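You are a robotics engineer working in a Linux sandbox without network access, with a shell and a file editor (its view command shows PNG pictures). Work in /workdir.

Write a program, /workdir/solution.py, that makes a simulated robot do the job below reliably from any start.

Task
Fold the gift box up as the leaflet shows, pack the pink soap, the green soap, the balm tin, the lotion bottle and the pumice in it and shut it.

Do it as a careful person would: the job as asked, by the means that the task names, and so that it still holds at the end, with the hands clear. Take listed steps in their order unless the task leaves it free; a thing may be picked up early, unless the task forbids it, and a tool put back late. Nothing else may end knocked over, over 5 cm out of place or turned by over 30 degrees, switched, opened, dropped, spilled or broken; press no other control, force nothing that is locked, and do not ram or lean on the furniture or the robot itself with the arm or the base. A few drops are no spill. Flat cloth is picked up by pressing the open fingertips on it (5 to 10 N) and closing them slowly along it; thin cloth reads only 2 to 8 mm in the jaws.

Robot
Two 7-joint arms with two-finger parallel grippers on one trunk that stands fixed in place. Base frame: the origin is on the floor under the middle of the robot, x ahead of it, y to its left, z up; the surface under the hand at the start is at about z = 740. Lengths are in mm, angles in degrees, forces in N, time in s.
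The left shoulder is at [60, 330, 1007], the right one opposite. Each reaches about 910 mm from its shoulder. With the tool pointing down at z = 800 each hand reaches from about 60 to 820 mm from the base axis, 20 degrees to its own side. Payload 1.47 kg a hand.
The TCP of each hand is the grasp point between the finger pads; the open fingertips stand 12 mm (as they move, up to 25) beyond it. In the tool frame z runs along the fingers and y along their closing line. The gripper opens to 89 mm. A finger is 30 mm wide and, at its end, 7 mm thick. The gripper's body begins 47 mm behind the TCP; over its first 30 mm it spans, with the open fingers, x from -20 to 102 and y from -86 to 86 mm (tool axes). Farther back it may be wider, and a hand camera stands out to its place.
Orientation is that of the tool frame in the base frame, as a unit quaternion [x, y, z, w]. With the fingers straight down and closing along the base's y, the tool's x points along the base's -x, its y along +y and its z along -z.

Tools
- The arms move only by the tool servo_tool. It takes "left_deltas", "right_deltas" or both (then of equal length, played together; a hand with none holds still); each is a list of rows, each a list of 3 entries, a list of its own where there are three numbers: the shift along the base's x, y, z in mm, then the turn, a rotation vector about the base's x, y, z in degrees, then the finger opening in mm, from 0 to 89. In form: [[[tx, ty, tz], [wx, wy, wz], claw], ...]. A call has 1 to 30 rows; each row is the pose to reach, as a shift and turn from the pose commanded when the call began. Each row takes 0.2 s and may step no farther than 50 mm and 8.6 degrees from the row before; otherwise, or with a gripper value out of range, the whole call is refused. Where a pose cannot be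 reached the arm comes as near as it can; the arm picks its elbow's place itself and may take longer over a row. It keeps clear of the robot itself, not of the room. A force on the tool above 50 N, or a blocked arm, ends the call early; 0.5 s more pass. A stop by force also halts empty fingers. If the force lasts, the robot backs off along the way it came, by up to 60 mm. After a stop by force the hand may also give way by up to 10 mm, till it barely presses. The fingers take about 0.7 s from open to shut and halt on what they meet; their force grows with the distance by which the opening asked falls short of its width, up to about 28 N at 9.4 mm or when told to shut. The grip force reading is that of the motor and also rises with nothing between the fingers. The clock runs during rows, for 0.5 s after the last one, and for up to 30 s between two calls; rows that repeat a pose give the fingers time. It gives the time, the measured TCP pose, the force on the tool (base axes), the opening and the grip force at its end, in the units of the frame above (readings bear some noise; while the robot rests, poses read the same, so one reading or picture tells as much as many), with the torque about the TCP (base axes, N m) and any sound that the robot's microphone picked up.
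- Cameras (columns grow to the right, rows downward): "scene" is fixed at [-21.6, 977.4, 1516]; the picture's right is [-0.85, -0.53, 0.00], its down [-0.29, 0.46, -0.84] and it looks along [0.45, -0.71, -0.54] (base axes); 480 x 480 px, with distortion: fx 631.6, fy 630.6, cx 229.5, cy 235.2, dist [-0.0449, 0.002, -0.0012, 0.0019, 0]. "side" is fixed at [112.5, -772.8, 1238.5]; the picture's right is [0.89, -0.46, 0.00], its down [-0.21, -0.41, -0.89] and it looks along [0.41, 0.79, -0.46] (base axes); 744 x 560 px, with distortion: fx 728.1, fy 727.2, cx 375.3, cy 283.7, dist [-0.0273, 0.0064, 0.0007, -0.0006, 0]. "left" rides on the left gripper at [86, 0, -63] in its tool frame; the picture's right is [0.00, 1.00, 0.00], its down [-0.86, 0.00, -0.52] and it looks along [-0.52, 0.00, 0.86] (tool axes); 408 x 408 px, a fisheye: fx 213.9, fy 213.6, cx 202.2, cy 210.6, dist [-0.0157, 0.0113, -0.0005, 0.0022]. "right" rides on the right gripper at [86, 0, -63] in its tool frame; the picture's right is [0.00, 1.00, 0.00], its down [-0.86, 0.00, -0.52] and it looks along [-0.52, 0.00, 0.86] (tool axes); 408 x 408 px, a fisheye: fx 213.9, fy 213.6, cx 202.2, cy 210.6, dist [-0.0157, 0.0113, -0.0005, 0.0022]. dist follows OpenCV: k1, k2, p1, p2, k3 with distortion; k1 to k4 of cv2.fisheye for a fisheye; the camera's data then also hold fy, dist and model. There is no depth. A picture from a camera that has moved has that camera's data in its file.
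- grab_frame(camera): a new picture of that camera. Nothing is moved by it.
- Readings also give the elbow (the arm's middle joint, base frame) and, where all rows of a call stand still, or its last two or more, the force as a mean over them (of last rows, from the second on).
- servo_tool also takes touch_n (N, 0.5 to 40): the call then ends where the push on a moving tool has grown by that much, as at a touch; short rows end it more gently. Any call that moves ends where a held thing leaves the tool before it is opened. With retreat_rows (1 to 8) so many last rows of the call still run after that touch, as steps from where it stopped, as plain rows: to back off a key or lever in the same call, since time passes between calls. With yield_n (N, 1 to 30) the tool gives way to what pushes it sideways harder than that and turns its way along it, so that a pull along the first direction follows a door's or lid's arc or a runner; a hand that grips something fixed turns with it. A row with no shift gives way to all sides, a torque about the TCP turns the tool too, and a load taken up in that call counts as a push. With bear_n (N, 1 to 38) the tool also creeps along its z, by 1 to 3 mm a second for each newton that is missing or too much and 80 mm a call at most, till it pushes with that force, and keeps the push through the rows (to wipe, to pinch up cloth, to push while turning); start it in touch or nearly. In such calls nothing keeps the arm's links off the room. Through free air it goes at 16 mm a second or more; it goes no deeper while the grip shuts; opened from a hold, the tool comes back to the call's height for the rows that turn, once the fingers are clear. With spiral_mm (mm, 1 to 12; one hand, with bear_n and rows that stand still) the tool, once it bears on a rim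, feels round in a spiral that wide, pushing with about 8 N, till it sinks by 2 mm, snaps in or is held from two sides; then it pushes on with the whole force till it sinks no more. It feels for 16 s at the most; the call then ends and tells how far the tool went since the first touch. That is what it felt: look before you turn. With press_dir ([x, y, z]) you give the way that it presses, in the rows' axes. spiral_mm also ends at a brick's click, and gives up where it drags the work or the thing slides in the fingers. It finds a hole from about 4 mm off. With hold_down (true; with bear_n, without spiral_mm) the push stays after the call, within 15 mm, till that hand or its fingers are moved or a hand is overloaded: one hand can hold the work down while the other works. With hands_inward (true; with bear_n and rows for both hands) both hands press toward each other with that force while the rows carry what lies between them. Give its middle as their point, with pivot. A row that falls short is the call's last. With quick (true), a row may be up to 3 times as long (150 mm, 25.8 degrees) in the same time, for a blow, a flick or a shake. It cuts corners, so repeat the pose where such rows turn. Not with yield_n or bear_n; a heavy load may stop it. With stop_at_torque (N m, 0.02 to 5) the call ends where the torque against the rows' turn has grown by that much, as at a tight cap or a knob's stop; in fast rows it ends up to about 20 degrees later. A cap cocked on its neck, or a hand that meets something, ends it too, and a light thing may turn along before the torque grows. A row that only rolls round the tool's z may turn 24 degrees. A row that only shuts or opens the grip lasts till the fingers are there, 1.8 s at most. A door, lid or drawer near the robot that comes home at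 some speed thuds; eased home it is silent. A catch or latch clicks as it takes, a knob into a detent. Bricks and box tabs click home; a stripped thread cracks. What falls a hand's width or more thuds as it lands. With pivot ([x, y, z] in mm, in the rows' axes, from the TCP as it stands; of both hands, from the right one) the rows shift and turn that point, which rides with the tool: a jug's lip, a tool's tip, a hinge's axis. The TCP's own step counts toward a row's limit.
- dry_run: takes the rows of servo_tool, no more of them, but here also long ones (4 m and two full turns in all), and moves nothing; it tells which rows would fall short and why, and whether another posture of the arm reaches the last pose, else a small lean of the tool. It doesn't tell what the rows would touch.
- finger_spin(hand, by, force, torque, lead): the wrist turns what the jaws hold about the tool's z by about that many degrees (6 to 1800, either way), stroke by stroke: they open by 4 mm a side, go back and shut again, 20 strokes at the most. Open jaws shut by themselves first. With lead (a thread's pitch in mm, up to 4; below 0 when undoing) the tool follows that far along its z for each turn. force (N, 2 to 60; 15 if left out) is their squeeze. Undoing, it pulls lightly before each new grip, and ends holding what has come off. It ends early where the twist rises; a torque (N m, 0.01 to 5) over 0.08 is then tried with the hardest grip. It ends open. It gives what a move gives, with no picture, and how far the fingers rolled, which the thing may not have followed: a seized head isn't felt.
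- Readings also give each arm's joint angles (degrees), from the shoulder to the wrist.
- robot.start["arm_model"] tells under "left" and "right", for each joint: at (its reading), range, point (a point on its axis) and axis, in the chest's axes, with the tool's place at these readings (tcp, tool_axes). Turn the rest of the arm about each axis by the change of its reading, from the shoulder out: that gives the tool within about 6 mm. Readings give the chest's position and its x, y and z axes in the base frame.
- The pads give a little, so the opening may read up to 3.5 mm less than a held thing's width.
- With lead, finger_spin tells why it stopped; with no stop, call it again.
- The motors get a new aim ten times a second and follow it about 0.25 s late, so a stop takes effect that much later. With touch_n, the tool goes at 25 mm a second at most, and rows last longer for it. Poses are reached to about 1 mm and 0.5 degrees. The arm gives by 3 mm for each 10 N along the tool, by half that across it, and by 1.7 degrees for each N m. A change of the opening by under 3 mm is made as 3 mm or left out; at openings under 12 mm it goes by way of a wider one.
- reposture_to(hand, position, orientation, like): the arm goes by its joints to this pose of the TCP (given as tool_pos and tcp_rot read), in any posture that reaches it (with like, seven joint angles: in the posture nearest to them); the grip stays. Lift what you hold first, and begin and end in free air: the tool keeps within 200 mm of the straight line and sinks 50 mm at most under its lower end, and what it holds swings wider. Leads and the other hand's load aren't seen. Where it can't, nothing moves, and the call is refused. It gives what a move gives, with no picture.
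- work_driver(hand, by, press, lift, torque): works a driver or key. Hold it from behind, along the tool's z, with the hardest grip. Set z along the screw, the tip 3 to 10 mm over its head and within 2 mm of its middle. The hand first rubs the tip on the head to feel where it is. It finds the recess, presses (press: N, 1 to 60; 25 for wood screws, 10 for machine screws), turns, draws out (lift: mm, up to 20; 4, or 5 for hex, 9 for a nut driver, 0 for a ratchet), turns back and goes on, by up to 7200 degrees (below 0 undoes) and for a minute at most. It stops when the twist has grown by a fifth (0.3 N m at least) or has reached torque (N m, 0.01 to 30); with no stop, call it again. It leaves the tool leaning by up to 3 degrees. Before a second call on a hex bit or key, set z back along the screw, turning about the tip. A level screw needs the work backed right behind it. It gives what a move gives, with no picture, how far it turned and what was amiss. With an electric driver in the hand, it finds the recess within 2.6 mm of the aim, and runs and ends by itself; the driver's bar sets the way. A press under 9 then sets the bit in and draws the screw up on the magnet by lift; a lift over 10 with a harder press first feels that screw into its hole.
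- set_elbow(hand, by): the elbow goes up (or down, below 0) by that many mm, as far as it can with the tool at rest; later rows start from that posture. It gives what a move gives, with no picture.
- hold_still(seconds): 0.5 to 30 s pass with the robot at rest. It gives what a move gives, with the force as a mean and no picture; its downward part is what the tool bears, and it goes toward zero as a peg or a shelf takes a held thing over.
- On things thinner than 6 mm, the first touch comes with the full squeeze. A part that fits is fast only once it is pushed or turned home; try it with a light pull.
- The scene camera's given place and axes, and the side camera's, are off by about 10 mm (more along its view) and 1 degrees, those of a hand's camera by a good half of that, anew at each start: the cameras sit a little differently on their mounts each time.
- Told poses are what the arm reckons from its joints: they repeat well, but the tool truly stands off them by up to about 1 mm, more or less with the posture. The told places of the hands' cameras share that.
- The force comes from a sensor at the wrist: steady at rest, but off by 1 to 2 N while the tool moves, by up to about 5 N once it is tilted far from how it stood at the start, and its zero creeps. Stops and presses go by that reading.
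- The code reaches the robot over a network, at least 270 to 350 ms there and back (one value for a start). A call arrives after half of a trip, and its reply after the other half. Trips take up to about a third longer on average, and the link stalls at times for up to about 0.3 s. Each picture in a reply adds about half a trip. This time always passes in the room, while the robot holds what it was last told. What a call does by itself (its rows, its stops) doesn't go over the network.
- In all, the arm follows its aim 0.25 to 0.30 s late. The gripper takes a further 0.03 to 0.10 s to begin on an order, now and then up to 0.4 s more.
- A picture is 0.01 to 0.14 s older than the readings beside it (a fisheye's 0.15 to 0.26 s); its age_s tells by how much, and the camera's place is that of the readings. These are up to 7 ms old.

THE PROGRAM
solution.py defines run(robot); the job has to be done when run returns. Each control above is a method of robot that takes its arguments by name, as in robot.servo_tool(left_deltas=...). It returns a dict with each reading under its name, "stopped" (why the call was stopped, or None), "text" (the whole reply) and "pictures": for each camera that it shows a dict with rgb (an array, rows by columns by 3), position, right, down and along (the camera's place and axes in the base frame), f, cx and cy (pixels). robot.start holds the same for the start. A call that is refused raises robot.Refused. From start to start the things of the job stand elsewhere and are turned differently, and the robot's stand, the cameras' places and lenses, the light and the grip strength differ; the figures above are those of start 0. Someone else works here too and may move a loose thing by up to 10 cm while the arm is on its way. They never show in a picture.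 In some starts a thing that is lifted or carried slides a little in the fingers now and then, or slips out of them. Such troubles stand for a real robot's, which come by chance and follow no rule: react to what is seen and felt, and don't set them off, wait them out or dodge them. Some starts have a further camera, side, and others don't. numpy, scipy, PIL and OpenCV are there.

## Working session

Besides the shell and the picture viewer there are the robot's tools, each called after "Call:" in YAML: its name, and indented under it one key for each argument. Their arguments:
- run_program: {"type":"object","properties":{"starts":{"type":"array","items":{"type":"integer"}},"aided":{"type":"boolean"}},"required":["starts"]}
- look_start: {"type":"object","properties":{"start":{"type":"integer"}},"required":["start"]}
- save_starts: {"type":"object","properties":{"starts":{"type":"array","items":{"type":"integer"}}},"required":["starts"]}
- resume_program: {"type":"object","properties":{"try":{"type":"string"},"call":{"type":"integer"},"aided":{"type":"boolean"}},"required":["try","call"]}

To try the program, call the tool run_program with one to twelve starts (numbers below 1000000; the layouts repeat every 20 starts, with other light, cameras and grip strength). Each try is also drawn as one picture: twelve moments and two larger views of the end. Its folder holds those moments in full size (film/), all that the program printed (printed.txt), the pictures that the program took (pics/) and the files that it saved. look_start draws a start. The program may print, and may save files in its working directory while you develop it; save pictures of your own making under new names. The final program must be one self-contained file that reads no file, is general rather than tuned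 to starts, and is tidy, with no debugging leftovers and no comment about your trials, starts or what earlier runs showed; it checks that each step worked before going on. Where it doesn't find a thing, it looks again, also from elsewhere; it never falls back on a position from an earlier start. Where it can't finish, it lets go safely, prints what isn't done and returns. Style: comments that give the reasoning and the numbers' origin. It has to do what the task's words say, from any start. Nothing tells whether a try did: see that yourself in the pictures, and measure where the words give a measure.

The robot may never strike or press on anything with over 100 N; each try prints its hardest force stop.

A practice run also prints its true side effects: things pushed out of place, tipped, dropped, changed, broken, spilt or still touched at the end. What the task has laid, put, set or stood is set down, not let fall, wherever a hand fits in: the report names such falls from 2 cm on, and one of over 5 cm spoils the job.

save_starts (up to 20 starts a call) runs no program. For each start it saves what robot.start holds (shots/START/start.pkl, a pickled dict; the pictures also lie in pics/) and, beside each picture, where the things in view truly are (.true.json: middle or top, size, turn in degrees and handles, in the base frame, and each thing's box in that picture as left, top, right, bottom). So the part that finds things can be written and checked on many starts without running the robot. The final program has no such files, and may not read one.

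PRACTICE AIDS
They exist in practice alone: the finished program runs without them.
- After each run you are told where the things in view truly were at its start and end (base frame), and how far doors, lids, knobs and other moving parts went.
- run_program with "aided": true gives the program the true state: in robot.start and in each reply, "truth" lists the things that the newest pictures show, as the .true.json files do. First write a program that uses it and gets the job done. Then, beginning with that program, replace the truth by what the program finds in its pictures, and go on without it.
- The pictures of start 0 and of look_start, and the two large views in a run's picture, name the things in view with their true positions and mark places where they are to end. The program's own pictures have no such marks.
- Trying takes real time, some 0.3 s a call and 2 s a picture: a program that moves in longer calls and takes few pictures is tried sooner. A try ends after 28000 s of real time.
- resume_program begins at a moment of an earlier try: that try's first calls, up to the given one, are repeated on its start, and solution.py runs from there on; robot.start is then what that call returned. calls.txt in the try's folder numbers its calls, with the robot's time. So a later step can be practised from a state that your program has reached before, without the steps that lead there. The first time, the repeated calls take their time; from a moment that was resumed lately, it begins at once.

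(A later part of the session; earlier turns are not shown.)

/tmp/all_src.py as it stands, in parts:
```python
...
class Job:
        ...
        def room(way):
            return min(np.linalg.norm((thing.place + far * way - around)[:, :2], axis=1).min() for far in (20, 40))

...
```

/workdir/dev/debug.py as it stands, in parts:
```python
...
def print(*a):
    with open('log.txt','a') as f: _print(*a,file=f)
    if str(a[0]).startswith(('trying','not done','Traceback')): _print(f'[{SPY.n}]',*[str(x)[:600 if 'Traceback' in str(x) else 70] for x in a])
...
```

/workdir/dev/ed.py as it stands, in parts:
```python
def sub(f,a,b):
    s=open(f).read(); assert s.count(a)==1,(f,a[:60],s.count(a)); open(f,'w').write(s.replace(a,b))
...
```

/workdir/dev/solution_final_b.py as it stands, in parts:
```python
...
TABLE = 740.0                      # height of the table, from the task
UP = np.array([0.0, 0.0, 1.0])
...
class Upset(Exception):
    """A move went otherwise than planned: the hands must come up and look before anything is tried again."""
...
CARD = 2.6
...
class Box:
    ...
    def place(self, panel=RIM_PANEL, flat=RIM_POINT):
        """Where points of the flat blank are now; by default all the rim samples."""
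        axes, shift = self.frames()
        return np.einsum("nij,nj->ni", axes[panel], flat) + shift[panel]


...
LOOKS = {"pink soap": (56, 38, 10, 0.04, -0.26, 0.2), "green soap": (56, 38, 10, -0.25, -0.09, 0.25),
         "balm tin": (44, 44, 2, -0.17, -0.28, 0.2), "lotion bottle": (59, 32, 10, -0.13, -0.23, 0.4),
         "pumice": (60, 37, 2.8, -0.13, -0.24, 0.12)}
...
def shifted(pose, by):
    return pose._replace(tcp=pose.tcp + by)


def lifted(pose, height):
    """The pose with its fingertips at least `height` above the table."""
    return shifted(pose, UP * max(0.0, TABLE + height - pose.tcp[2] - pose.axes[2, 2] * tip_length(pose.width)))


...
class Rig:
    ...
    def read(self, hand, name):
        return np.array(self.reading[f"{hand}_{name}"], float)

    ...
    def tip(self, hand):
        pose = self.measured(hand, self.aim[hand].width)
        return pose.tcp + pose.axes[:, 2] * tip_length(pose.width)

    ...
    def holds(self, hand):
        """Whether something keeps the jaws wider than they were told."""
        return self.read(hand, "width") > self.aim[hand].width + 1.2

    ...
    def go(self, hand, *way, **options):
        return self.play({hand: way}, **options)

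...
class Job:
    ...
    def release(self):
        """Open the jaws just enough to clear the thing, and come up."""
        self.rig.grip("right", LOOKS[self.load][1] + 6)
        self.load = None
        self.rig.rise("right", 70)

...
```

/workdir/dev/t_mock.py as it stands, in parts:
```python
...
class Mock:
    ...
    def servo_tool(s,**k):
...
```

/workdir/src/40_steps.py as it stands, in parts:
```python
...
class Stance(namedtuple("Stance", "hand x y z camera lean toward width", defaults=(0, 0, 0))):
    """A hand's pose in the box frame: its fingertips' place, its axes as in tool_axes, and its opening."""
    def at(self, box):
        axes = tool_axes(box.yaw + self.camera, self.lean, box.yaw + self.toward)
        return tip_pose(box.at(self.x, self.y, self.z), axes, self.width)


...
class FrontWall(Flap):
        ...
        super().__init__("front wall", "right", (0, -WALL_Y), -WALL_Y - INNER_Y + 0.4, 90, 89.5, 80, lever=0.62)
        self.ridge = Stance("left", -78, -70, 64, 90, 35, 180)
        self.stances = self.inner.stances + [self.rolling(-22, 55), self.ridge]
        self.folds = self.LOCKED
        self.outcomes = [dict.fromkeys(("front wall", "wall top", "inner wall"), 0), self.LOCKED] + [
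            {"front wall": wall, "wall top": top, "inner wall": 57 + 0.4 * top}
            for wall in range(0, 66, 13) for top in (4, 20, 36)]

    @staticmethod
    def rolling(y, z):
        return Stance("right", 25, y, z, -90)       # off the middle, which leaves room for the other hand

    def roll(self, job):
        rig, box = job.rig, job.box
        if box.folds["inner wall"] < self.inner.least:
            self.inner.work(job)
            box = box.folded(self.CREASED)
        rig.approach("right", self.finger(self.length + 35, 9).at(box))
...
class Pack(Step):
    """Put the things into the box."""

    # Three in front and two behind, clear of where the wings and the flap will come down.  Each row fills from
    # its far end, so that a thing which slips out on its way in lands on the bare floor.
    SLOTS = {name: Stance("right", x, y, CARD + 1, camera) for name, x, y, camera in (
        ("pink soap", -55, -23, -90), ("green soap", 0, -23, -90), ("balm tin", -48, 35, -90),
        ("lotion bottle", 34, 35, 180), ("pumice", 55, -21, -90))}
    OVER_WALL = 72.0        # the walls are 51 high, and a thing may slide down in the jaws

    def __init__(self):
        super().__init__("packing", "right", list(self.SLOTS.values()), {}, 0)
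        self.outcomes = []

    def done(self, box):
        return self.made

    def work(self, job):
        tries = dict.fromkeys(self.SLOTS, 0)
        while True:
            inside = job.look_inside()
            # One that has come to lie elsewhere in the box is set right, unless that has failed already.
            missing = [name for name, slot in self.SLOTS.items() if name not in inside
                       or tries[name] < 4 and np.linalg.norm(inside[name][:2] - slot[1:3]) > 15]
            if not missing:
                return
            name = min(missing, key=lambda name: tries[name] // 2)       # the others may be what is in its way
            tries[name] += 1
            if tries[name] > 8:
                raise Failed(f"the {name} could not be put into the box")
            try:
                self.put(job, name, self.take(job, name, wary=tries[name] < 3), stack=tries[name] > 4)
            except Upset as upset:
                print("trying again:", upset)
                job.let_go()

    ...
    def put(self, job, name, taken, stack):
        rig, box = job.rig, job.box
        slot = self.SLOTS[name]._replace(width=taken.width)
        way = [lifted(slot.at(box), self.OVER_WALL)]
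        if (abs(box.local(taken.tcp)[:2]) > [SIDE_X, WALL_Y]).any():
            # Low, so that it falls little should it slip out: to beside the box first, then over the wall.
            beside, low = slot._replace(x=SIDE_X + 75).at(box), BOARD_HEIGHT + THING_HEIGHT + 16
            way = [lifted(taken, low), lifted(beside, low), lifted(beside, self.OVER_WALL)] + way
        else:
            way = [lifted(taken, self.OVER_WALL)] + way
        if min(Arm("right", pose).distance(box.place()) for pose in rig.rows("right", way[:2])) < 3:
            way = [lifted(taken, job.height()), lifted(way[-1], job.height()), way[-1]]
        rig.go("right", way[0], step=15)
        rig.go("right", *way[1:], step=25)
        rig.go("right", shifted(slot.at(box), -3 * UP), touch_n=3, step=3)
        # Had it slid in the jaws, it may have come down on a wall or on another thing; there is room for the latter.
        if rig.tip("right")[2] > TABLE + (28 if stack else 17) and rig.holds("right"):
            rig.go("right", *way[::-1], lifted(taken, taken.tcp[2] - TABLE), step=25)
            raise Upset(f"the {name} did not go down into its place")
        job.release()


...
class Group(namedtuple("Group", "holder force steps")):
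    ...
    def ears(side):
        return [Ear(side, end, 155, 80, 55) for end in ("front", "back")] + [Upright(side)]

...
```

```bash
cd /workdir && cat src/20_vision.py src/25_room.py; cat dev/ed.py dev/mk.py
```

```text
# ---------------------------------------------------------------- seeing the box

LENS_CIRCLE = 232      # px; the fisheye's picture is black from about 240 px off its middle
BODY_ROW = 335         # px; from here down the gripper's own body fills the picture


def sample(image, uv):
    uv = uv.astype(np.float32)
    flat = uv.reshape(-1, uv.shape[-2], 2)
    found = cv2.remap(image, flat[..., 0], flat[..., 1], cv2.INTER_LINEAR)
    return found.reshape(uv.shape[:-1] + image.shape[2:])


def woody(tones):
    """Wood or card.  All else on the table is at least 0.11 less yellow than wood, or far greener."""
    return tones[..., 1] + 0.7 * np.minimum(tones[..., 0], 0) > -0.14


class View:
    """A picture from a hand's camera."""

    def __init__(self, hand, picture, mount):
        self.hand = hand
        self.rgb = np.asarray(picture["rgb"], np.float32)
        self.told = (np.array(picture["position"], float), Rotation.from_matrix(
            np.array([picture[k] for k in ("right", "down", "along")], float).T).as_matrix())
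        self.focal = np.array([picture["f"], picture["fy"]])
        self.middle = np.array([picture["cx"], picture["cy"]])
        self.lens = picture["dist"]
        self.mount_at(mount)
        # Green minus blue, over the brightness, is blind to shadows: about 0.27 on the card, 0.1 on wood.
        bright = self.rgb.sum(axis=2)
        self.yellow = (self.rgb[..., 1] - self.rgb[..., 2]) / (bright + 20)
        rows, columns = np.indices(bright.shape)
        self.inside = (np.hypot(columns - self.middle[0], rows - self.middle[1]) < LENS_CIRCLE) & (rows < BODY_ROW)
        # Black things (the fingers, above all) hide what is behind them and tint the pixels next to them.
        black = (bright < 150) & (cv2.blur(self.yellow, (3, 3)) < 0.18)
        black = cv2.morphologyEx(black.astype(np.uint8), cv2.MORPH_OPEN, np.ones((3, 3)))
        self.clear = (self.inside & (cv2.dilate(black, np.ones((5, 5))) == 0)).astype(np.float32)

    def mount_at(self, mount):
        """mount: the camera's shift and turn against its told pose, and by how many px edges bleed."""
        position, axes = self.told
        self.position, self.axes, self.bleed = position + axes @ mount[:3], axes @ turn(mount[3:6]), mount[6]

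    def project(self, points):
        seen = (points - self.position) @ self.axes
        radius = np.hypot(seen[..., 0], seen[..., 1]) + 1e-9
        angle = np.arctan2(radius, seen[..., 2])
        angle = angle * np.polyval([*self.lens[3::-1], 1], angle ** 2)
        return seen[..., :2] * (angle / radius)[..., None] * self.focal + self.middle

    def silhouette(self, box, scale=2):
        uv = self.project(box.place())
        mask = np.zeros((scale * self.rgb.shape[0], scale * self.rgb.shape[1]), np.uint8)
        for number in range(len(PANELS)):
            corners = np.round((scale * (uv[RIM_PANEL == number] + 0.5) - 0.5) * 16).astype(np.int32)
            cv2.fillPoly(mask, [corners], 255, shift=4)
        return cv2.resize(mask, self.rgb.shape[1::-1], interpolation=cv2.INTER_AREA).astype(np.float32) / 255

    def card_level(self):
        """The yellowness half way between the table's and the card's, which the colour cast shifts."""
        values = cv2.blur(self.yellow, (3, 3))[self.clear > 0]
        level = 0.19
        for _ in range(3):
            card, wood = values[values > level], values[(values <= level) & (values > 0.04)]
            if min(len(card), len(wood)) > 300:
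                level = (np.median(card) + np.median(wood)) / 2
        return level

    def tones(self):
        """Redness, yellowness and brightness as logarithms against the table's wood: free of cast and exposure."""
        red, green, blue = np.log(cv2.blur(self.rgb, (3, 3)) + 5).transpose(2, 0, 1)
        tones = np.dstack([red - green, green - blue, green])
        wood = (self.clear > 0) & (self.yellow > 0.055) & (self.yellow < self.card_level())
        return tones - np.median(tones[wood], axis=0) if wood.sum() > 300 else tones - np.float32([0.15, 0.28, 5.16])


class Plan:
    """A square grid of points on a level plane; rows run along x, columns along y."""

    def __init__(self, centre, reach, step, height=0.0):
        self.step = step
        span = np.arange(-round(reach / step), round(reach / step) + 1) * step
        x, y = np.meshgrid(centre[0] + span, centre[1] + span, indexing="ij")
        self.points = np.stack([x, y, np.full_like(x, TABLE + height)], axis=-1)

    def of(self, view, image):
        return sample(image, view.project(self.points))


def search_box(view, box, reach, yaw_range):
    """The pose near `box` at which its silhouette covers the most card and the least table."""
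    step, size = 5.0, 340.0       # the blank reaches 320 mm from the middle of its floor
    card = np.where(cv2.blur(view.yellow, (3, 3)) > view.card_level(), 1, -1).astype(np.float32) * view.clear
    seen = Plan(box.centre, size + reach, step).of(view, card)
    # A view from straight above the box's middle would lose the parallax of the raised panels.
    shape = Plan(box.centre, size, step).of(view, view.silhouette(box))
    if max(abs(angle) for angle in box.folds.values()) < 5:
        shape = np.zeros_like(shape)
        cells = (box.place()[:, 1::-1] - box.centre[1::-1] + size) / step
        for number in range(len(PANELS)):
            cv2.fillPoly(shape, [np.round(cells[RIM_PANEL == number] * 16).astype(np.int32)], 1, shift=4)
    best = (-np.inf, box)
    for angle in np.arange(-yaw_range, yaw_range + 1, 3.0):
        spin = cv2.getRotationMatrix2D((size / step, size / step), angle, 1)
        score = cv2.matchTemplate(seen, cv2.warpAffine(shape, spin, shape.shape), cv2.TM_CCORR)
        row, column = np.unravel_index(score.argmax(), score.shape)
        if score.max() > best[0]:
            shift = (np.array([row, column]) - (len(score) - 1) / 2) * step
            best = (score.max(), box.moved(*(box.centre[:2] + shift), wrap(box.yaw + angle)))
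    return best[1]


def find_edges(view, box, width):
    """Pair the rim samples that lie on the box's silhouette with the card's edge within `width` px.

    Returns their panels, their places on the flat blank, the edge points and the outward normals in the
    picture; and at how many samples an edge should have shown.
    """
    axes, _ = box.frames()
    axes = axes[RIM_PANEL]
    points = box.place()
    uv = view.project(points)
    along = view.project(points + np.einsum("nij,nj->ni", axes, np.cross(UP, RIM_OUT))) - uv
    normal = along[:, ::-1] * [1, -1] / (np.linalg.norm(along, axis=1)[:, None] + 1e-9)
    outward = view.project(points + np.einsum("nij,nj->ni", axes, RIM_OUT)) - uv
    normal *= np.where((normal * outward).sum(axis=1) < 0, -1, 1)[:, None]
    # Of the card's two faces, the one whose rim sticks out farther makes the silhouette.
    face = view.project(points + axes[:, :, 2] * CARD / 2) - uv
    side = np.where((normal * face).sum(axis=1) < 0, -1, 1)[:, None]
    flat, uv = RIM_POINT + side * UP * CARD / 2, uv + side * face

    offsets = np.arange(-width - 3, width + 3.01, 0.5)
    line = uv[:, None] + offsets[:, None] * normal[:, None]
    drawn = sample(view.silhouette(box), line)
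    due = (RIM_STRAIGHT & (drawn[:, (offsets > 1.4) & (offsets < 5)].max(axis=1) < 0.3)
           & (drawn[:, (offsets < -2) & (offsets > -5)].min(axis=1) > 0.7)
           & (sample(view.clear, line)[:, abs(offsets) < 5].min(axis=1) > 0.99))
    profile = sample(view.yellow, line)
    # Means over 1.5 to 3 px to either side of each candidate place, clear of the lens's blur.
    windows = np.lib.stride_tricks.sliding_window_view(profile, 13, axis=1)
    inner, outer = windows[..., :4].mean(axis=2), windows[..., -4:].mean(axis=2)
    drop = windows[..., :6].mean(axis=2) - windows[..., 7:].mean(axis=2)
    level = view.card_level()
    drop = np.where((inner > level) & (outer < level), drop - 0.002 * abs(offsets[6:-6]), 0)
    rows, best = np.arange(len(uv)), drop.argmax(axis=1)
    inner, outer = inner[rows, best], outer[rows, best]
    share = (windows[rows, best, 3:10] - outer[:, None]) / np.maximum(inner - outer, 1e-3)[:, None]
    offset = offsets[6:-6][best] + 0.5 * (np.clip(share, 0, 1).sum(axis=1) - 3.5)
    found = due & (drop[rows, best] > 0.06)
    return (RIM_PANEL[found], flat[found], (uv + offset[:, None] * normal)[found], normal[found]), due.sum()


def edge_errors(view, box, edges):
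    panel, flat, uv, normal = edges
    return ((view.project(box.place(panel, flat)) - uv) * normal).sum(axis=1) + view.bleed


def fit_box(views, box, loose=None, mount=None, widths=(9, 5, 3, 3)):
    """Fit the box's pose to the outline in the views.

    `loose` names creases to fit as well, each with how far it may be from its angle in `box`.  With
    `mount`, the views are of one camera, whose mount is fitted too and changed in place.
    """
    loose = loose or {}
    count = 3 + len(loose)
    values = np.array([*box.centre[:2], box.yaw, *(box.folds[name] for name in loose)])
    spread = np.array([100, 100, 30, *loose.values()], float)
    prior = values.copy()
    if mount is not None:       # the task gives about 6 mm and 0.6 degrees for all three axes together
        values, prior = np.append(values, mount), np.append(prior, np.zeros(7))
        spread = np.append(spread, [4, 4, 4, 0.33, 0.33, 0.33, 0.5])

    def apply(values):
        if mount is not None:
            mount[:] = values[count:]
            for view in views:
                view.mount_at(mount)
        return box.moved(*values[:3]).folded(dict(zip(loose, values[3:count])))

    def errors(values, pairs, scale):
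        trial = apply(values)
        off = np.concatenate([edge_errors(view, trial, edges) for view, edges in zip(views, pairs)])
        # Cauchy's loss, as some edges belong to something else.  All edges of a view share the arm's
        # error of pose, so each counts far less than its own sharpness would allow.
        off = 0.2 * np.sign(off) * scale * np.sqrt(np.log1p((off / scale) ** 2))
        return np.concatenate([off, (values - prior) / spread])

    for width in widths:
        pairs = [find_edges(view, apply(values), width)[0] for view in views]
        values = least_squares(errors, values, args=(pairs, width / 4), x_scale=spread, max_nfev=8).x
    return apply(values)


def agreement(views, box):
    """How many rim samples lie on the card's edge, and how many of them are in view."""
    hits = due = 0
    for view in views:
        edges, expected = find_edges(view, box, 4)
        hits += (abs(edge_errors(view, box, edges)) < 2.5).sum()      # px; from near, a bare cut edge is that wide
        due += expected
    return hits, due


def likeliest(views, box, outcomes):
    """Of the ways in which the box may be folded, the one that covers the most card and the least table."""
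    cards = []
    for view in views:
        card = cv2.blur(view.yellow, (3, 3)) > view.card_level()
        cards.append(np.where(card, 1, -1) * view.clear * (card | woody(view.tones())))

    def score(folds):
        # A panel that stands within the others' silhouette tells nothing: then it is taken to be as expected.
        doubt = 1.5 * sum(abs(angle - box.folds[name]) for name, angle in folds.items())
        return sum((view.silhouette(box.folded(folds)) * card).sum() for view, card in zip(views, cards)) - doubt

    return box.folded(max(outcomes, key=score))


# ---------------------------------------------------------------- seeing the table and the things

def disc(cells):
    return cv2.getStructuringElement(cv2.MORPH_ELLIPSE, (cells, cells))


class Room:
    """What is around the box: the table's front edge, the low board with the things, the tall leaflet."""

    def __init__(self, views, box):
        self.plan = plan = Plan((480, 100), 620, 3.0)
        x, y = plan.points[:, 0, 0], plan.points[0, :, 1]
        seen = wood = white = 0
        steps = []
        for view in views:
            tones, clear = plan.of(view, view.tones()), plan.of(view, view.clear) > 0.99
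            seen = seen + clear
            wood = wood + (clear & woody(tones))
            white = white + (clear & ~woody(tones) & (tones[..., 2] > -0.1))
            # The robot stands square to the table, so its edge is a step of colour all along one row.  The
            # floor may be wood too; steps are therefore weighed against those that the grain makes.
            step = np.roll(tones, 1, axis=0) - np.roll(tones, -1, axis=0)
            grain = step[clear & woody(tones) & (tones[..., 1] < 0.15) & (x > box.centre[0] - 60)[:, None]]
            grain = grain[np.linalg.norm(grain, axis=1) < 0.2]
            if len(grain) > 500:
                step = np.linalg.norm(step @ np.linalg.cholesky(np.linalg.inv(np.cov(grain.T))), axis=2)
                usable = (plan.of(view, view.inside.astype(np.float32)) > 0.99) & (abs(y - box.centre[1]) < 350)
                usable &= (usable.sum(axis=1) > 100)[:, None]
                steps.append(np.ma.median(np.ma.masked_array(step, ~usable), axis=1))
        steps = np.ma.median(np.ma.array(steps), axis=0).filled(np.inf)
        grain = np.percentile(steps[(x > box.centre[0] - 60) & (x < box.centre[0] + 200)], 90)
        self.edge = x[(x < box.centre[0] - 60) & (steps > 1.7 * grain)].max(initial=150)

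        free = ((2 * wood >= seen) & (seen > 0)).astype(np.uint8)
        free[x < self.edge + 10] = 1                      # the blank may hang over the edge
        free = cv2.morphologyEx(free, cv2.MORPH_CLOSE, disc(3))
        free = cv2.morphologyEx(free, cv2.MORPH_OPEN, disc(9))
        sheet = cv2.morphologyEx((2 * white > seen).astype(np.uint8), cv2.MORPH_CLOSE, disc(5))
        sheet[x < box.centre[0] + 150] = 0
        _, labels, stats, _ = cv2.connectedComponentsWithStats(sheet)
        large = stats[labels, cv2.CC_STAT_AREA] * plan.step ** 2 > 6000     # more than any of the things
        tall = np.maximum.accumulate(sheet * large, axis=0).astype(np.uint8)
        self.low, self.tall = self.distances(free * (1 - tall)), self.distances(1 - tall)

    def distances(self, free):
        """How far each cell is from what is not free; below 0 inside of that."""
        inner, outer = (cv2.distanceTransform(mask, cv2.DIST_L2, 5) for mask in (1 - free, free))
        return np.minimum(outer - inner, 200) * self.plan.step

    def look_up(self, field, points):
        cells = np.round((points[..., :2] - self.plan.points[0, 0, :2]) / self.plan.step).astype(int)
        cells = np.clip(cells, 0, len(field) - 1)
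        return field[cells[..., 0], cells[..., 1]]

    def clearance(self, points):
        """From the things on their board, which reach 30 mm up, and the leaflet, which leans back by 28 degrees."""
        height = points[..., 2] - TABLE
        low = np.hypot(np.maximum(self.look_up(self.low, points), 0), np.maximum(height - 30, 0))
        return np.minimum(low, self.look_up(self.tall, points) * cosd(28) + height * sind(28))


# Each thing's top as it shows in rectified pictures: length, width, the power of the superellipse that it is, and,
# as in View.tones, its redness, its yellowness and its brightness in full light.  Of the lotion it is the white
# body, without the dark cap.
LOOKS = {"pink soap": (56, 38, 10, 0.04, -0.26, 0.2), "green soap": (56, 38, 10, -0.25, -0.09, 0.25),
         "balm tin": (44, 44, 2, -0.17, -0.28, 0.2), "lotion bottle": (59, 32, 10, -0.13, -0.23, 0.4),
         "pumice": (60, 37, 2.8, -0.13, -0.24, 0.12)}
THING_HEIGHT, BOARD_HEIGHT = 20.0, 9.0
SURE = 0.7          # things in plain view score over 0.75; the board's corners and the leaflet's drawings under 0.6
Thing = namedtuple("Thing", "name score place yaw on_edge")


def match_outline(slopes, look, cells, yaws):
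    """For each middle (row + column * 1j) and yaw, the share of a thing's outline that lies on inward slopes."""
    length, width, power = look[:3]
    ray = np.exp(2j * np.pi * np.arange(40) / 40)
    size = (abs(ray.real) ** power + abs(ray.imag) ** power) ** (1 / power)
    points = (length * ray.real + 1j * width * ray.imag) / (2 * size)
    inward = 1j * (np.roll(points, -1) - np.roll(points, 1))
    turns = np.exp(1j * np.radians(yaws))[:, None]
    places = cells[:, None, None] + turns * points
    found = sample(slopes, np.stack([places.imag, places.real], axis=-1))
    weights = turns * inward / abs(inward).sum()
    return (found[..., 0] * weights.real + found[..., 1] * weights.imag).sum(axis=2)


def find_things(view, centre, reach, base=BOARD_HEIGHT, on_edge=None):
    """The likeliest place of each thing within `reach` of `centre`, if it lies `base` above the table.

    The thing named `on_edge` is taken to stand on its long edge, as it may after a fall.
    """
    looks, top, patch = dict(LOOKS), THING_HEIGHT, 24
    if on_edge:
        length, top, _, *colour = LOOKS[on_edge]
        looks[on_edge], patch = (length, THING_HEIGHT, 10, *colour), 12
    plan = Plan(centre, reach + 40, 1.0, base + top - 1)
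    tones = plan.of(view, view.tones())
    # The tops are brighter than the bluish board, and warmer, which still shows in the hand's shadow.  Wood and
    # card are given the board's value, so that a thing which lies on them stands out as well.
    hidden = plan.of(view, view.inside.astype(np.float32)) < 0.5
    bright = np.maximum(tones[..., 2], -0.8) + 3 * np.clip(tones[..., 0] + tones[..., 1] + 0.44, 0, 0.15)
    # Card is so yellow that it tints the rim of a thing which lies on it; there the limit is half way between the two.
    near_card = cv2.dilate(tones[..., 1], disc(9)) > 0.4
    bright[np.where(near_card, tones[..., 1] > 0.15, woody(tones)) | hidden] = -0.6
    slopes = np.dstack(np.gradient(cv2.GaussianBlur(bright, None, 1.3)))
    slopes /= np.hypot(np.linalg.norm(slopes, axis=2), 0.05)[..., None]      # faint edges count nearly in full
    slopes[cv2.dilate(hidden.astype(np.uint8), disc(9)) > 0] = 0
    raised = cv2.blur(bright, (patch, patch)) - cv2.blur(bright, (70, 70))
    colours = cv2.blur(tones[..., :2], (patch, patch))
    colours[..., 0] = np.clip(colours[..., 0], -0.28, 0.06)      # in a shadow, the soaps' colours deepen
    light = cv2.blur(cv2.dilate(tones[..., 2], disc(5)), (patch, patch))      # without the lettering
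    rows, columns = 3 * np.argwhere(np.linalg.norm(plan.points[::3, ::3, :2] - centre[:2], axis=2) < reach).T
    matches = []
    for name, look in looks.items():
        # The light shifts a thing's colour by up to 0.07; a shadow may darken it, but nothing makes it brighter.
        tinge = 4 * np.maximum(np.linalg.norm(colours[rows, columns] - look[3:5], axis=1) - 0.07, 0)
        tinge += 0.7 * np.maximum(light[rows, columns] - look[5], 0)
        tried = np.argsort(tinge - raised[rows, columns])[:min(1000, (tinge < 0.4).sum())]
        if not len(tried):
            continue
        cells, yaws = rows[tried] + 1j * columns[tried], np.arange(0, 180, 9)
        scores = match_outline(slopes, look, cells, yaws) - tinge[tried, None]
        for _ in range(3):
            i, j = np.unravel_index(scores.argmax(), scores.shape)
            near = cells[i] + (np.arange(-3, 4)[:, None] + 1j * np.arange(-3, 4)).ravel() * 0.7
            turns = yaws[j] + np.arange(-8, 9, 1.6)
            fine = match_outline(slopes, look, near, turns) - tinge[tried[i]]
            k, m = np.unravel_index(fine.argmax(), fine.shape)
            place = plan.points[0, 0] + [near[k].real, near[k].imag, 0]
            matches.append(Thing(name, fine.max(), place, turns[m], name == on_edge))
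            scores[abs(cells - cells[i]) < 10] = -1
    found = {}
    for thing in sorted(matches, key=lambda thing: -thing.score):
        if thing.score > SURE and all(thing.name != other.name and np.linalg.norm(thing.place - other.place) > 22
                                      for other in found.values()):
            found[thing.name] = thing
    return found


def sub(f,a,b):
    s=open(f).read(); assert s.count(a)==1,(f,a[:60],s.count(a)); open(f,'w').write(s.replace(a,b))
def between(f,a,b,new):
    s=open(f).read(); i=s.index(a); j=s.index(b,i) if b else len(s); open(f,'w').write(s[:i]+new+s[j:])
H,G,V,R,A,S,PL,J=['/workdir/src/'+x+'.py' for x in '00_head 10_geom 20_vision 25_room 30_arms 40_steps 50_plan 60_job'.split()]; D='/workdir/dev/debug.py'
"""mk.py [final] [resume=state.pkl] [stop=groups left] [v=name,name]"""
import sys,glob,base64,py_compile
a=dict(x.split('=',1) if '=' in x else (x,1) for x in sys.argv[1:])
src=''.join(open(f).read() for f in sorted(glob.glob('/workdir/src/[0-9]*.py')))
if 'final' not in a:
    import pickle; src+='ARM_MODEL='+repr(pickle.load(open('/workdir/shots/5/start.pkl','rb'))['arm_model'])
    src+=f"\nMAX_TRIES={a.get('tries',9)}\nSTOP_AT={a.get('stop')}\nVERBOSE={a['v'].split(',') if 'v' in a else []}\n"+open('/workdir/dev/debug.py').read()
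    if 'extra' in a: src+=open(a['extra']).read()
    src+=f"\nRESUME={base64.b64encode(open(a['resume'],'rb').read()) if 'resume' in a else None}\n"
open('/workdir/solution.py','w').write(src); py_compile.compile('/workdir/solution.py',doraise=True); print(len(src.splitlines()),'lines')
```

```bash
cd /workdir && cat > /tmp/e1.py <<'EOF'
exec(open('/workdir/dev/ed.py').read())
sub(S,'''    # Three in front and two behind, clear of where the wings and the flap will come down.  Each row fills from
    # its far end, so that a thing which slips out on its way in lands on the bare floor.
    SLOTS = {name: Stance("right", x, y, CARD + 1, camera) for name, x, y, camera in (
        ("pink soap", -55, -23, -90), ("green soap", 0, -23, -90), ("balm tin", -48, 35, -90),
        ("lotion bottle", 34, 35, 180), ("pumice", 55, -21, -90))}
    OVER_WALL = 72.0        # the walls are 51 high, and a thing may slide down in the jaws
''','''    # Three in front and two behind, clear of where the wings and the flap will come down; the finger behind the
    # lotion goes between the back ears.  Each row fills from its far end, so that a thing which slips out on its
    # way in lands on the bare floor.
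    SLOTS = {name: Stance("right", x, y, CARD + 1, camera) for name, x, y, camera in (
        ("pink soap", -54, -20, -90), ("green soap", 1, -19, -90), ("balm tin", -48, 37, -90),
        ("lotion bottle", 26, 41, 180), ("pumice", 56, -16, -90))}
    OVER_WALL = 72.0        # the walls are 51 high, and a thing may slide down in the jaws
    FLAP_REACH = -53.0      # the Y at which the edge of a flap bent by 107 degrees passes the things' tops
''')
sub(S,'''            missing = [name for name, slot in self.SLOTS.items() if name not in inside
                       or tries[name] < 4 and np.linalg.norm(inside[name][:2] - slot[1:3]) > 15]
''','''            missing = [name for name in self.SLOTS
                       if name not in inside or tries[name] < 4 and self.astray(name, inside[name])]
''')
sub(S,'''    @staticmethod
    def take(job, name, wary):''','''    def astray(self, name, place):
        return np.linalg.norm(place[:2] - self.SLOTS[name][1:3]) > 15 or place[1] - LOOKS[name][0] / 2 < self.FLAP_REACH

    @staticmethod
    def take(job, name, wary):''')
sub(S,'''        rig.go("right", shifted(slot.at(box), -3 * UP), touch_n=3, step=3)
        # Had it slid in the jaws, it may have come down on a wall or on another thing; there is room for the latter.
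        if rig.tip("right")[2] > TABLE + (28 if stack else 17) and rig.holds("right"):
            rig.go("right", *way[::-1], lifted(taken, taken.tcp[2] - TABLE), step=25)
            raise Upset(f"the {name} did not go down into its place")
        job.release()
''','''        for force in (3, 8):                         # card that rubs on a finger may end the way down early
            rig.go("right", shifted(slot.at(box), -3 * UP), touch_n=force, step=3)
            # Had it slid in the jaws, it may have come down on a wall, or on another thing, for which there is room.
            if rig.tip("right")[2] < TABLE + (28 if stack else 17) or not rig.holds("right"):
                job.release()
                return
        rig.go("right", *way[::-1], lifted(taken, taken.tcp[2] - TABLE), step=25)
        raise Upset(f"the {name} did not go down into its place")
''')
EOF
python3 /tmp/e1.py && cat dev/t_110.py && cat dev/debug.py && python3 dev/t_110.py runs/081_start110/state_331.pkl
```

```text
import sys,glob,pickle,zlib
exec(''.join(open(f).read() for f in sorted(glob.glob('/workdir/src/[0-9]*.py'))))
np.set_printoptions(precision=0,suppress=True,linewidth=200)
def load(p):
    st=pickle.loads(zlib.decompress(open(p,'rb').read()))
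    r=Room.__new__(Room); r.plan=Plan((480,100),620,3.0); r.edge,r.low,r.tall=st['room'][0],st['room'][1].astype(float),st['room'][2].astype(float)
    return st,r,Box(*st['box']),later_groups(st['first'])[-st['left']:]
if __name__=='__main__':
    st,r,box,groups=load(sys.argv[1]); print('edge',r.edge,box.centre,box.yaw,np.array(list(spares(groups[0],box,r))))
    W=work_places(groups,box,r)
    for least,goal in W[:12]:
        print(round(least),goal.centre[:2],goal.yaw,'drag',round(drag_plan(box,goal,r)[0]),np.array(list(spares(groups[0],goal,r))))
    img=np.dstack([(r.low>0)*200,(r.tall>0)*200,np.full(r.low.shape,120)]).astype(np.uint8)
    for p in box.place():
        c=np.round((p[:2]-r.plan.points[0,0,:2])/3).astype(int); img[c[0],c[1]]=0
    img[int((r.edge-r.plan.points[0,0,0])/3)]=255
    cv2.imwrite('/workdir/m.png',cv2.resize(img[::-1,::-1],None,fx=1.5,fy=1.5))

# ================================================================ development only
import pickle,base64,zlib,traceback,time as _time
np.set_printoptions(precision=1,suppress=True,linewidth=220)
class Spy:
    def __init__(s,r,n=0): s.r=r; s.n=n; s.start={'arm_model':ARM_MODEL,**r.start}; s.Refused=r.Refused; s.T={}; s.fresh={}; s.t=r.start['time']; s.note(r.start)
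    def note(s,o):
        for t in o.get('truth') or []: s.T[t['name'].replace('gift box ','').replace('lid wing','wing').replace('lid flap','flap')]=t
    def __getattr__(s,name):
        def call(**kw):
            o=getattr(s.r,name)(**kw); s.n+=1; s.t=o.get('time',s.t); s.note(o)
            x=[l for l in o['text'].split('\n') if not l.startswith(('left_','right_','chest','time','stopped','stops so','picture','truth')) and 'joints allow' not in l and name!='grab_frame']
            if x or (o.get('stopped') and 'touch_n' not in kw): print(f'   ~[{s.n}]',(o.get('stopped') or '')[:150],[l[:160] for l in x])
            return o
        return call
SPY=None
_print=print
def print(*a):
    with open('log.txt','a') as f: _print(*a,file=f)
    if str(a[0]).startswith(('trying','not done','Traceback')): _print(f'[{SPY.n}]',*[str(x)[:600 if 'Traceback' in str(x) else 70] for x in a])
def P(*a): print(f'[{SPY.n} {SPY.t:.0f}s]',*a)
def ab(k): return ''.join(w[0] for w in k.split()) if ' ' in k else k[:2]
def show(job,tag):
    b=job.box; o=f'{tag} box {b.centre[:2]} {b.yaw:.1f}'; T=SPY.T
    if 'gift box' in T: t=T['gift box']; o+=f" err {b.local(np.array(t['centre'],float))[:2]*-1} {wrap(b.yaw-t['yaw']):.1f}"+(f" TILT {t['tilt']}" if t.get('tilt') else '')
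    o+=' '+' '.join(f"{ab(k)}={a:.0f}"+(f"/{T[k]['now']:.0f}" if k in T and 'now' in T[k] else '') for k,a in b.folds.items() if k not in job.locked and (a>3 or T.get(k,{}).get('now',0)>3))
    P(o)
def wrap_(cls,name,before=None,after=None):
    f=getattr(cls,name)
    def g(self,*a,**k):
        if before: before(self,*a,**k)
        r=f(self,*a,**k)
        if after: after(self,r,*a,**k)
        return r
    setattr(cls,name,g)
JOB=None
def loc_after(job,r,views,steps=()):
    h,d=agreement(views,job.box); show(job,f"  {'see' if r else 'LOST'}{len(views)} {h}/{d}")
wrap_(Job,'locate',after=loc_after)
def save(job,choices,later=()):
    P('== group',[s.name for s in choices[0].steps] if len(choices)==1 else 'first side')
    dump(job)
    if STOP_AT is not None and (len(job.groups) or 9)<=STOP_AT: raise Failed('dev stop')
def dump(job,*a):
    r=job.room; st=dict(n=SPY.n,mounts=job.mounts,box=(*job.box.centre[:2],job.box.yaw,job.box.folds),locked=job.locked,seen=job.seen,left=len(job.groups),first=getattr(job,'first',None),
        room=(r.edge,r.low.astype(np.int16),r.tall.astype(np.int16)),aim={h:tuple(p) for h,p in job.rig.aim.items()})
    open(f'state_{SPY.n:03d}.pkl','wb').write(zlib.compress(pickle.dumps(st)))
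def co(job,group):
    global TRIES
    dump(job); P('  carry_out'); TRIES[group.steps[0].name]=TRIES.get(group.steps[0].name,0)+1
    if TRIES[group.steps[0].name]>MAX_TRIES: raise Failed('dev: tries')
TRIES={}
wrap_(Job,'carry_out',before=co)
def fin(job,r,choices,later=()):
    if len(choices)>1: job.first=r.steps[0].name.split()[0]
wrap_(Job,'finish',before=save,after=fin)
wrap_(Job,'survey',after=lambda job,r:(show(job,'survey'),P('edge',job.room.edge,{h:m.round(2).tolist() for h,m in job.mounts.items()},{k:v[:2].round().tolist() for k,v in job.seen.items()})))
def tipinfo(h):
    g=JOB.rig; return f"{h[0]} tip {JOB.box.local(g.tip(h))} F {g.force(h)@JOB.box.basis} w {g.read(h,'width')} e{g.wandered(h):.0f}"
wrap_(Job,'hold',after=lambda job,r,s,f:P('  hold',tipinfo(s.hand)))
for c in (Flap,Ear,Upright,FrontWall,BackWall,Pack,Shut): wrap_(c,'work',before=lambda s,job:P('  step',s.name,s.hand))
wrap_(Job,'let_go',before=lambda job:P('  at upset',tipinfo('left'),'|',tipinfo('right')))
wrap_(Job,'make_room',before=lambda job,g:P(f'  spare {spare(g[0],job.box,job.room):.0f}'))
wrap_(Rig,'jump',before=lambda g,h,p,s=0:P('  jump',h,s,f'off {g.wandered(h,s):.0f}'),after=lambda g,r,h,p,s=0:g.wandered(h,s)>25 and P(f'  still off {g.wandered(h,s):.0f}'))
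wrap_(Rig,'make_way',after=lambda g,r,h,z:r and P('  parked',h))
wrap_(Rig,'grip',after=lambda g,r,h,w:P('   grip',w,tipinfo(h)))
for n_ in ('tip_over','push_clear'): wrap_(Job,n_,after=lambda job,r,t,b,a:P('   nudged',t.name,t.on_edge,tipinfo('right')))
def found(job,r,name):
    t=SPY.T.get(name); P(f'   found {name} score {r[0].score:.2f} base {r[1]}',r[0].place[:2],round(r[0].yaw),*((np.array(t['centre']),t['yaw'],t.get('tilt')) if t else ()))
wrap_(Job,'find',after=found)
wrap_(Job,'look_inside',before=dump)
wrap_(Job,'look_inside',after=lambda job,r:P('   inside',{k[:3]:v[:2].round().tolist() for k,v in r.items()},{k[:3]:(job.box.local(np.array(SPY.T[k]['centre'],float)).round().tolist(),round(wrap(SPY.T[k]['yaw']-job.box.yaw))) for k in LOOKS if k in SPY.T and k in r}))
def verbose(g,r,ways,*a,**k):
    if JOB.box is not None and any(t in CUR or t=='all' for t in VERBOSE) and CUR!='inspect':
        P('      ',' | '.join(tipinfo(h) for h in ways),[x for x in k if x in('touch_n','bear_n')] or '',' '.join(f"{ab(n)}={t['now']:.0f}" for n,t in SPY.T.items() if 'now' in t and abs(t['now'])>1 and n not in JOB.locked))
CUR=''
def setcur(s,job):
    global CUR; CUR=s.name
for c in (Flap,Ear,Upright,FrontWall,BackWall,Pack,Shut): wrap_(c,'work',before=setcur)
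wrap_(Job,'inspect',before=lambda job,steps=():globals().__setitem__('CUR','inspect'))
wrap_(Rig,'play',after=verbose)
_Job=Job; _run=run
class Job(_Job):
    def __init__(s,robot):
        global JOB; super().__init__(robot); JOB=s
    def run(s):
        try:
            if not RESUME: return super().run()
            st=pickle.loads(zlib.decompress(base64.b64decode(RESUME))); SPY.n=st['n']
            s.mounts,s.box,s.locked,s.seen=st['mounts'],Box(*st['box']),st['locked'],st['seen']; s.rig.aim={h:Pose(*p) for h,p in st['aim'].items()}
            r=s.room=s.rig.room=Room.__new__(Room); r.plan=Plan((480,100),620,3.0); r.edge,r.low,r.tall=st['room'][0],st['room'][1].astype(float),st['room'][2].astype(float)
            s.first=st['first']
            if s.first: s.groups=later_groups(s.first)[-st['left']:]
            else: s.groups=later_groups(s.finish(first_sides()).steps[0].name.split()[0])
            for step in s.groups[0].steps[:1]: step.made=type(step) is Flap and s.box.folds[step.name]>=step.least
            s.work_through()
        except Failed: raise
        except Exception: print(traceback.format_exc()[-900:].join(['Traceback ',''])); raise
def run(robot):
    global SPY; SPY=Spy(robot); _run(SPY); P('end')
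edge 333.0 [429. 216. 740.] -74.655448544878 [ 58. 164. -45. 257. 309. -63. 130. -63. 130. -47.  21. 370.  23. 167.  32. 156.  55. 220.  62.]
-5 [433. 300.] -108 drag 25 [ 22. 114.   8. 257. 223.   4. 130.   4. 130.  39.  23. 370.   4. 163.  -1. 124.  -5. 163. 129.]
-6 [413. 260.] -97 drag 25 [ 22. 150.  -6. 257. 240.   2. 130.   2. 130.  31.  22. 370.  29. 166.  23. 146.  20. 215. 132.]
-9 [433. 320.] -108 drag 46 [ 43. 112.  22. 257. 223.  -9. 130.  -9. 130.  27.  19. 370.   2. 163.  -3. 115.  -7. 150. 115.]
-10 [413. 280.] -108 drag 13 [ 10. 134.  -5. 257. 203.  22. 130.  22. 130.  67.  22. 370.   3. 163.  -2. 135.  -5. 174. 157.]
-10 [413. 300.] -108 drag 29 [ 26. 133.  15. 257. 203.  19. 130.  19. 130.  55.  20. 370.   1. 163.  -4. 126.  -7. 165. 143.]
-11 [413. 280.] -97 drag 46 [ 43. 148.  11. 257. 240. -11. 130. -11. 130.  19.  22. 370.  26. 165.  21. 147.  18. 206. 119.]
-10 [413. 320.] -108 drag 46 [ 46. 132.  21. 257. 203.   6. 130.   6. 130.  42.  17. 370.  -1. 164.  -6. 117.  -9. 157. 128.]
-11 [433. 280.] -108 drag 7 [  4. 115. -11. 257. 223.  17. 130.  17. 130.  52.  22. 370.   6. 164.   1. 134.  -3. 171. 142.]
-11 [453. 300.] -108 drag 29 [ 26.  94.  -0. 257. 243. -11. 130. -11. 130.  24.  23. 370.   6. 163.   1. 123.  -2. 156. 115.]
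-11 [413. 340.] -108 drag 61 [ 67. 129.  19. 257. 203.  -8. 130.  -8. 130.  29.  13. 370.  -3. 157.  -8. 108. -11. 144. 114.]
-14 [413. 220.] -86 drag 26 [ 23. 167. -12. 257. 270. -14. 130. -14. 130.   8.  16. 370.  48. 167.  50. 150.  48. 215. 116.]
-14 [433. 260.] -97 drag 28 [ 25. 131. -12. 257. 260. -14. 130. -14. 130.  15.  22. 370.  31. 167.  26. 146.  23. 215. 117.]
```

```bash
cd /workdir && ls runs/081_start111 runs/081_start110; grep -n -i "again\|blocked" runs/081_start111/log.txt | head -20; cat dev/lib.py
```

```text
runs/081_start110:
calls.txt
film
film.png
log.txt
pics
printed.txt
solution.py
state_030.pkl
state_070.pkl
state_083.pkl
state_136.pkl
state_170.pkl
state_183.pkl
state_248.pkl
state_261.pkl
state_331.pkl
state_344.pkl
state_367.pkl
state_390.pkl
state_413.pkl
state_436.pkl

runs/081_start111:
calls.txt
film
film.png
log.txt
pics
printed.txt
solution.py
state_031.pkl
state_071.pkl
state_084.pkl
state_137.pkl
state_171.pkl
state_184.pkl
state_248.pkl
state_262.pkl
state_275.pkl
state_288.pkl
state_301.pkl
state_314.pkl
197:   ~[267] stopped in row 8 (right hand): the arm was blocked; the commanded pose is now the measured one []
198:trying again: stopped in row 8 (right hand): the arm was blocked; the commanded pose is now the measured one
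203:   ~[280] stopped in row 8 (right hand): the arm was blocked; the commanded pose is now the measured one []
204:trying again: stopped in row 8 (right hand): the arm was blocked; the commanded pose is now the measured one
209:   ~[293] stopped in row 8 (right hand): the arm was blocked; the commanded pose is now the measured one []
210:trying again: stopped in row 8 (right hand): the arm was blocked; the commanded pose is now the measured one
215:   ~[306] stopped in row 8 (right hand): the arm was blocked; the commanded pose is now the measured one []
216:trying again: stopped in row 8 (right hand): the arm was blocked; the commanded pose is now the measured one
import glob,json,os,sys,time
from PIL import Image
src=''.join(open(f).read() for f in sorted(glob.glob('/workdir/src/[0-9]*.py')))
open('/tmp/all_src.py','w').write(src)
exec(compile(src,'/tmp/all_src.py','exec'))
np.set_printoptions(precision=2,suppress=True,linewidth=200)
def pic(png):
    c=json.load(open(png[:-4]+'.json')); c['rgb']=np.array(Image.open(png).convert('RGB')); return c
def hand_of(f): return 'left' if f.endswith('left.png') else 'right'
def truth(s):
    T={}
    for f in glob.glob(f'/workdir/shots/{s%20}/pics/*.true.json'):
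        for t in json.load(open(f))['things']: T[t['name']]=t
    return T
def draw(view,box,scale=2,width=3):
    im=cv2.resize(view.rgb.astype(np.uint8),None,fx=scale,fy=scale,interpolation=cv2.INTER_CUBIC)
    for u in view.project(box.place()): cv2.circle(im,tuple(np.round((u+.5)*scale-.5).astype(int)),0,(0,0,255),-1)
    e,_=find_edges(view,box,width)
    for u,r in zip(e[2],edge_errors(view,box,e)): cv2.circle(im,tuple(np.round((u+.5)*scale-.5).astype(int)),1,(0,160,0) if abs(r)<1.5 else (255,0,0),-1)
    return im
def sheet(ims,cols,out='/workdir/m.png'):
    h=max(i.shape[0] for i in ims); w=max(i.shape[1] for i in ims); o=np.zeros((h*((len(ims)+cols-1)//cols),w*cols,3),np.uint8)
    for k,i in enumerate(ims): o[k//cols*h:k//cols*h+i.shape[0],k%cols*w:k%cols*w+i.shape[1]]=i
    Image.fromarray(o).save(out)
FLAT={'gift box':(0,0),'back wall':(0,98.1),'front wall':(0,-98.1),'inner wall':(0,-152.7),'wall top':(0,-125.6),'lid':(0,191),'left side':(-120.6,0),'right side':(120.6,0),'left back ear':(-120.4,97.8),'right back ear':(120.4,97.8),'left front ear':(-120.4,-99.8),'right front ear':(120.4,-99.8),'left lid wing':(-110,194.3),'right lid wing':(110,194.3)}
def true_pose(files):
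    T={}
    for f in files:
        for t in json.load(open(f))['things']: T[t['name'].replace('gift box ','')]=t
    A=np.array([FLAT[k] for k in FLAT if k in T]); B=np.array([T[k]['centre'][:2] for k in FLAT if k in T])
    a=(A-A.mean(0))@[1,1j]; b=(B-B.mean(0))@[1,1j]; r=(b*a.conj()).sum(); r/=abs(r); c=B.mean(0)@[1,1j]-r*(A.mean(0)@[1,1j])
    return np.array([c.real,c.imag,np.degrees(np.angle(r))])
import pickle,zlib
def shots(run):
    """call number -> picture file"""
    calls=[int(l.split()[0]) for l in open(f'/workdir/runs/{run}/calls.txt') if 'grab_frame' in l]
    files=[f for f in sorted(glob.glob(f'/workdir/runs/{run}/pics/*.png'),key=lambda f:int(os.path.basename(f).split('_')[0])) if not os.path.basename(f).startswith('000')]
    return dict(zip(calls[::-1],files[::-1]))
def state(run,call=10**6):
    fs=[f for f in sorted(glob.glob(f'/workdir/runs/{run}/state_*.pkl'),key=lambda f:int(f.split('_')[-1][:-4])) if int(f.split('_')[-1][:-4])<=call]
    return pickle.loads(zlib.decompress(open(fs[-1],'rb').read()))
def view_of(run,call):
    f=shots(run)[call]; return View(hand_of(f),pic(f),state(run)['mounts'][hand_of(f)])
```

```bash
cd /workdir && sed -n 190,220p runs/081_start111/log.txt | cut -c1-260; sed -n 262,270p runs/081_start111/calls.txt | cut -c1-300
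```

```text
[248 536s] == group ['flap', 'left wing', 'left back ear']
[248 536s]   spare -4
[251 552s]    grip 0 l tip [-96.9  -0.5  22.9] F [ 0.4 -0.2 -0.3] w 2.8 e26
[253 557s]    grip 34 l tip [-137.9  -64.1   22.5] F [ 0.1 -0.2 -0.2] w 34.0 e63
[261 568s]   jump left 0 off 77
[262 572s]   see2 578/581 box [390.7 258.7] -74.8 err [ 0.9 -1.6] 0.2 lbe=81/79 rbe=84/82
[262 572s]   carry_out
   ~[267] stopped in row 8 (right hand): the arm was blocked; the commanded pose is now the measured one []
trying again: stopped in row 8 (right hand): the arm was blocked; the commanded pose is now the measured one
[267 584s]   at upset l tip [-120.8   73.6  169.3] F [-0.1 -0.7 -0.8] w 0.0 e2 | r tip [ 39.  174.4  10.1] F [ 0.7 -2.6 -0.2] w 0.0 e5
[275 594s]   see2 570/573 box [393.5 260.6] -74.6 err [ 0.9 -1.8] 0.4 fl=6/0 lbe=80/79 rbe=85/82
[275 594s]   spare 26
[275 594s]   carry_out
   ~[280] stopped in row 8 (right hand): the arm was blocked; the commanded pose is now the measured one []
trying again: stopped in row 8 (right hand): the arm was blocked; the commanded pose is now the measured one
[280 607s]   at upset l tip [-119.2   70.4  169.9] F [-0.3 -0.6 -0.7] w 0.0 e1 | r tip [ 38.6 175.   10.2] F [ 0.8 -2.2 -0.6] w 0.0 e6
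[288 616s]   see2 565/571 box [396.1 263.1] -74.4 err [ 1.6 -1.4] -0.4 fl=6/0 lbe=80/79 rbe=85/82
[288 616s]   spare 22
[288 616s]   carry_out
   ~[293] stopped in row 8 (right hand): the arm was blocked; the commanded pose is now the measured one []
trying again: stopped in row 8 (right hand): the arm was blocked; the commanded pose is now the measured one
[293 629s]   at upset l tip [-119.2   70.5  169.9] F [ 0.1 -0.4 -0.6] w 0.0 e1 | r tip [ 38.7 173.9  10.2] F [ 1.3 -2.4  0.7] w 0.0 e6
[301 638s]   see2 571/572 box [398. 265.] -74.3 err [ 0.7 -1.2] -0.3 fl=6/0 lbe=80/79 rbe=85/82
[301 638s]   spare 19
[301 638s]   carry_out
   ~[306] stopped in row 8 (right hand): the arm was blocked; the commanded pose is now the measured one []
trying again: stopped in row 8 (right hand): the arm was blocked; the commanded pose is now the measured one
[306 652s]   at upset l tip [-118.9   71.7  170.1] F [-0.2 -0.5 -0.8] w 0.0 e1 | r tip [ 38.2 174.4  10.1] F [ 1.4 -1.8  0.4] w 0.0 e7
[314 661s]   see2 577/581 box [400.3 267.1] -74.1 err [ 1.4 -2.1] -0.1 fl=6/0 lbe=80/79 rbe=85/82
[314 661s]   spare 16
[314 661s]   carry_out
262 572.1 s reposture_to
263 574.5 s servo_tool
264 576.4 s servo_tool
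265 579.1 s servo_tool
266 581.1 s servo_tool
267 584.1 s servo_tool
268 585.4 s servo_tool
269 587.2 s servo_tool
270 588.6 s servo_tool
```

View /workdir/m.png

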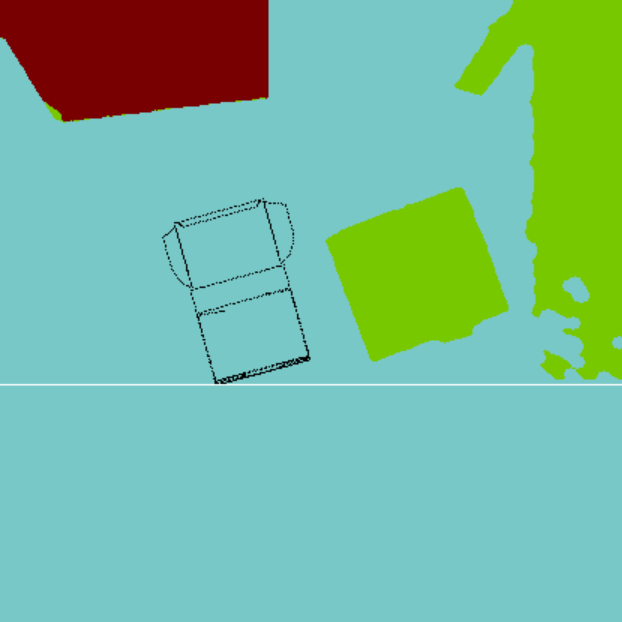

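```bash
cd /workdir && cat > solution.py <<'EOF'
import numpy as np
def show(tag,o):
    print(tag,o.get('stopped'),'pos',np.round(o['right_tool_pos'],1),'F',np.round(o['right_contact_force'],1),'T',np.round(o['right_torque'],2),'q',o['right_joint angles'],'el',o['right_elbow'])
def run(robot):
    show('start',robot.start)
    print([ (r) for r in robot.start.get('arm_model',{}).get('right',{}).get('range',[])])
    row=[[0,0,0],[0,0,0],0]
    for f in (15,22,28,31,34):
        o=robot.servo_tool(right_deltas=[row]*8,bear_n=f,press_dir=[0,0,-1],hold_down=True,yield_n=1); show(f,o)
        if o['stopped']: print(o['text'][:900])
    o=robot.servo_tool(right_deltas=[row]*8,bear_n=2,press_dir=[0,0,-1],yield_n=1); show(2,o)
    o=robot.servo_tool(right_deltas=[row]*8,bear_n=34,press_dir=[0,0,-1],hold_down=True); show('34 plain',o)
    o=robot.servo_tool(right_deltas=[row]*8,bear_n=2,press_dir=[0,0,-1],yield_n=1); show(2,o)
    o=robot.servo_tool(right_deltas=[row]*8,bear_n=34,press_dir=[0,0,-1],hold_down=True,yield_n=1); show('34 yield',o)
EOF
```

```text
(no output)
```

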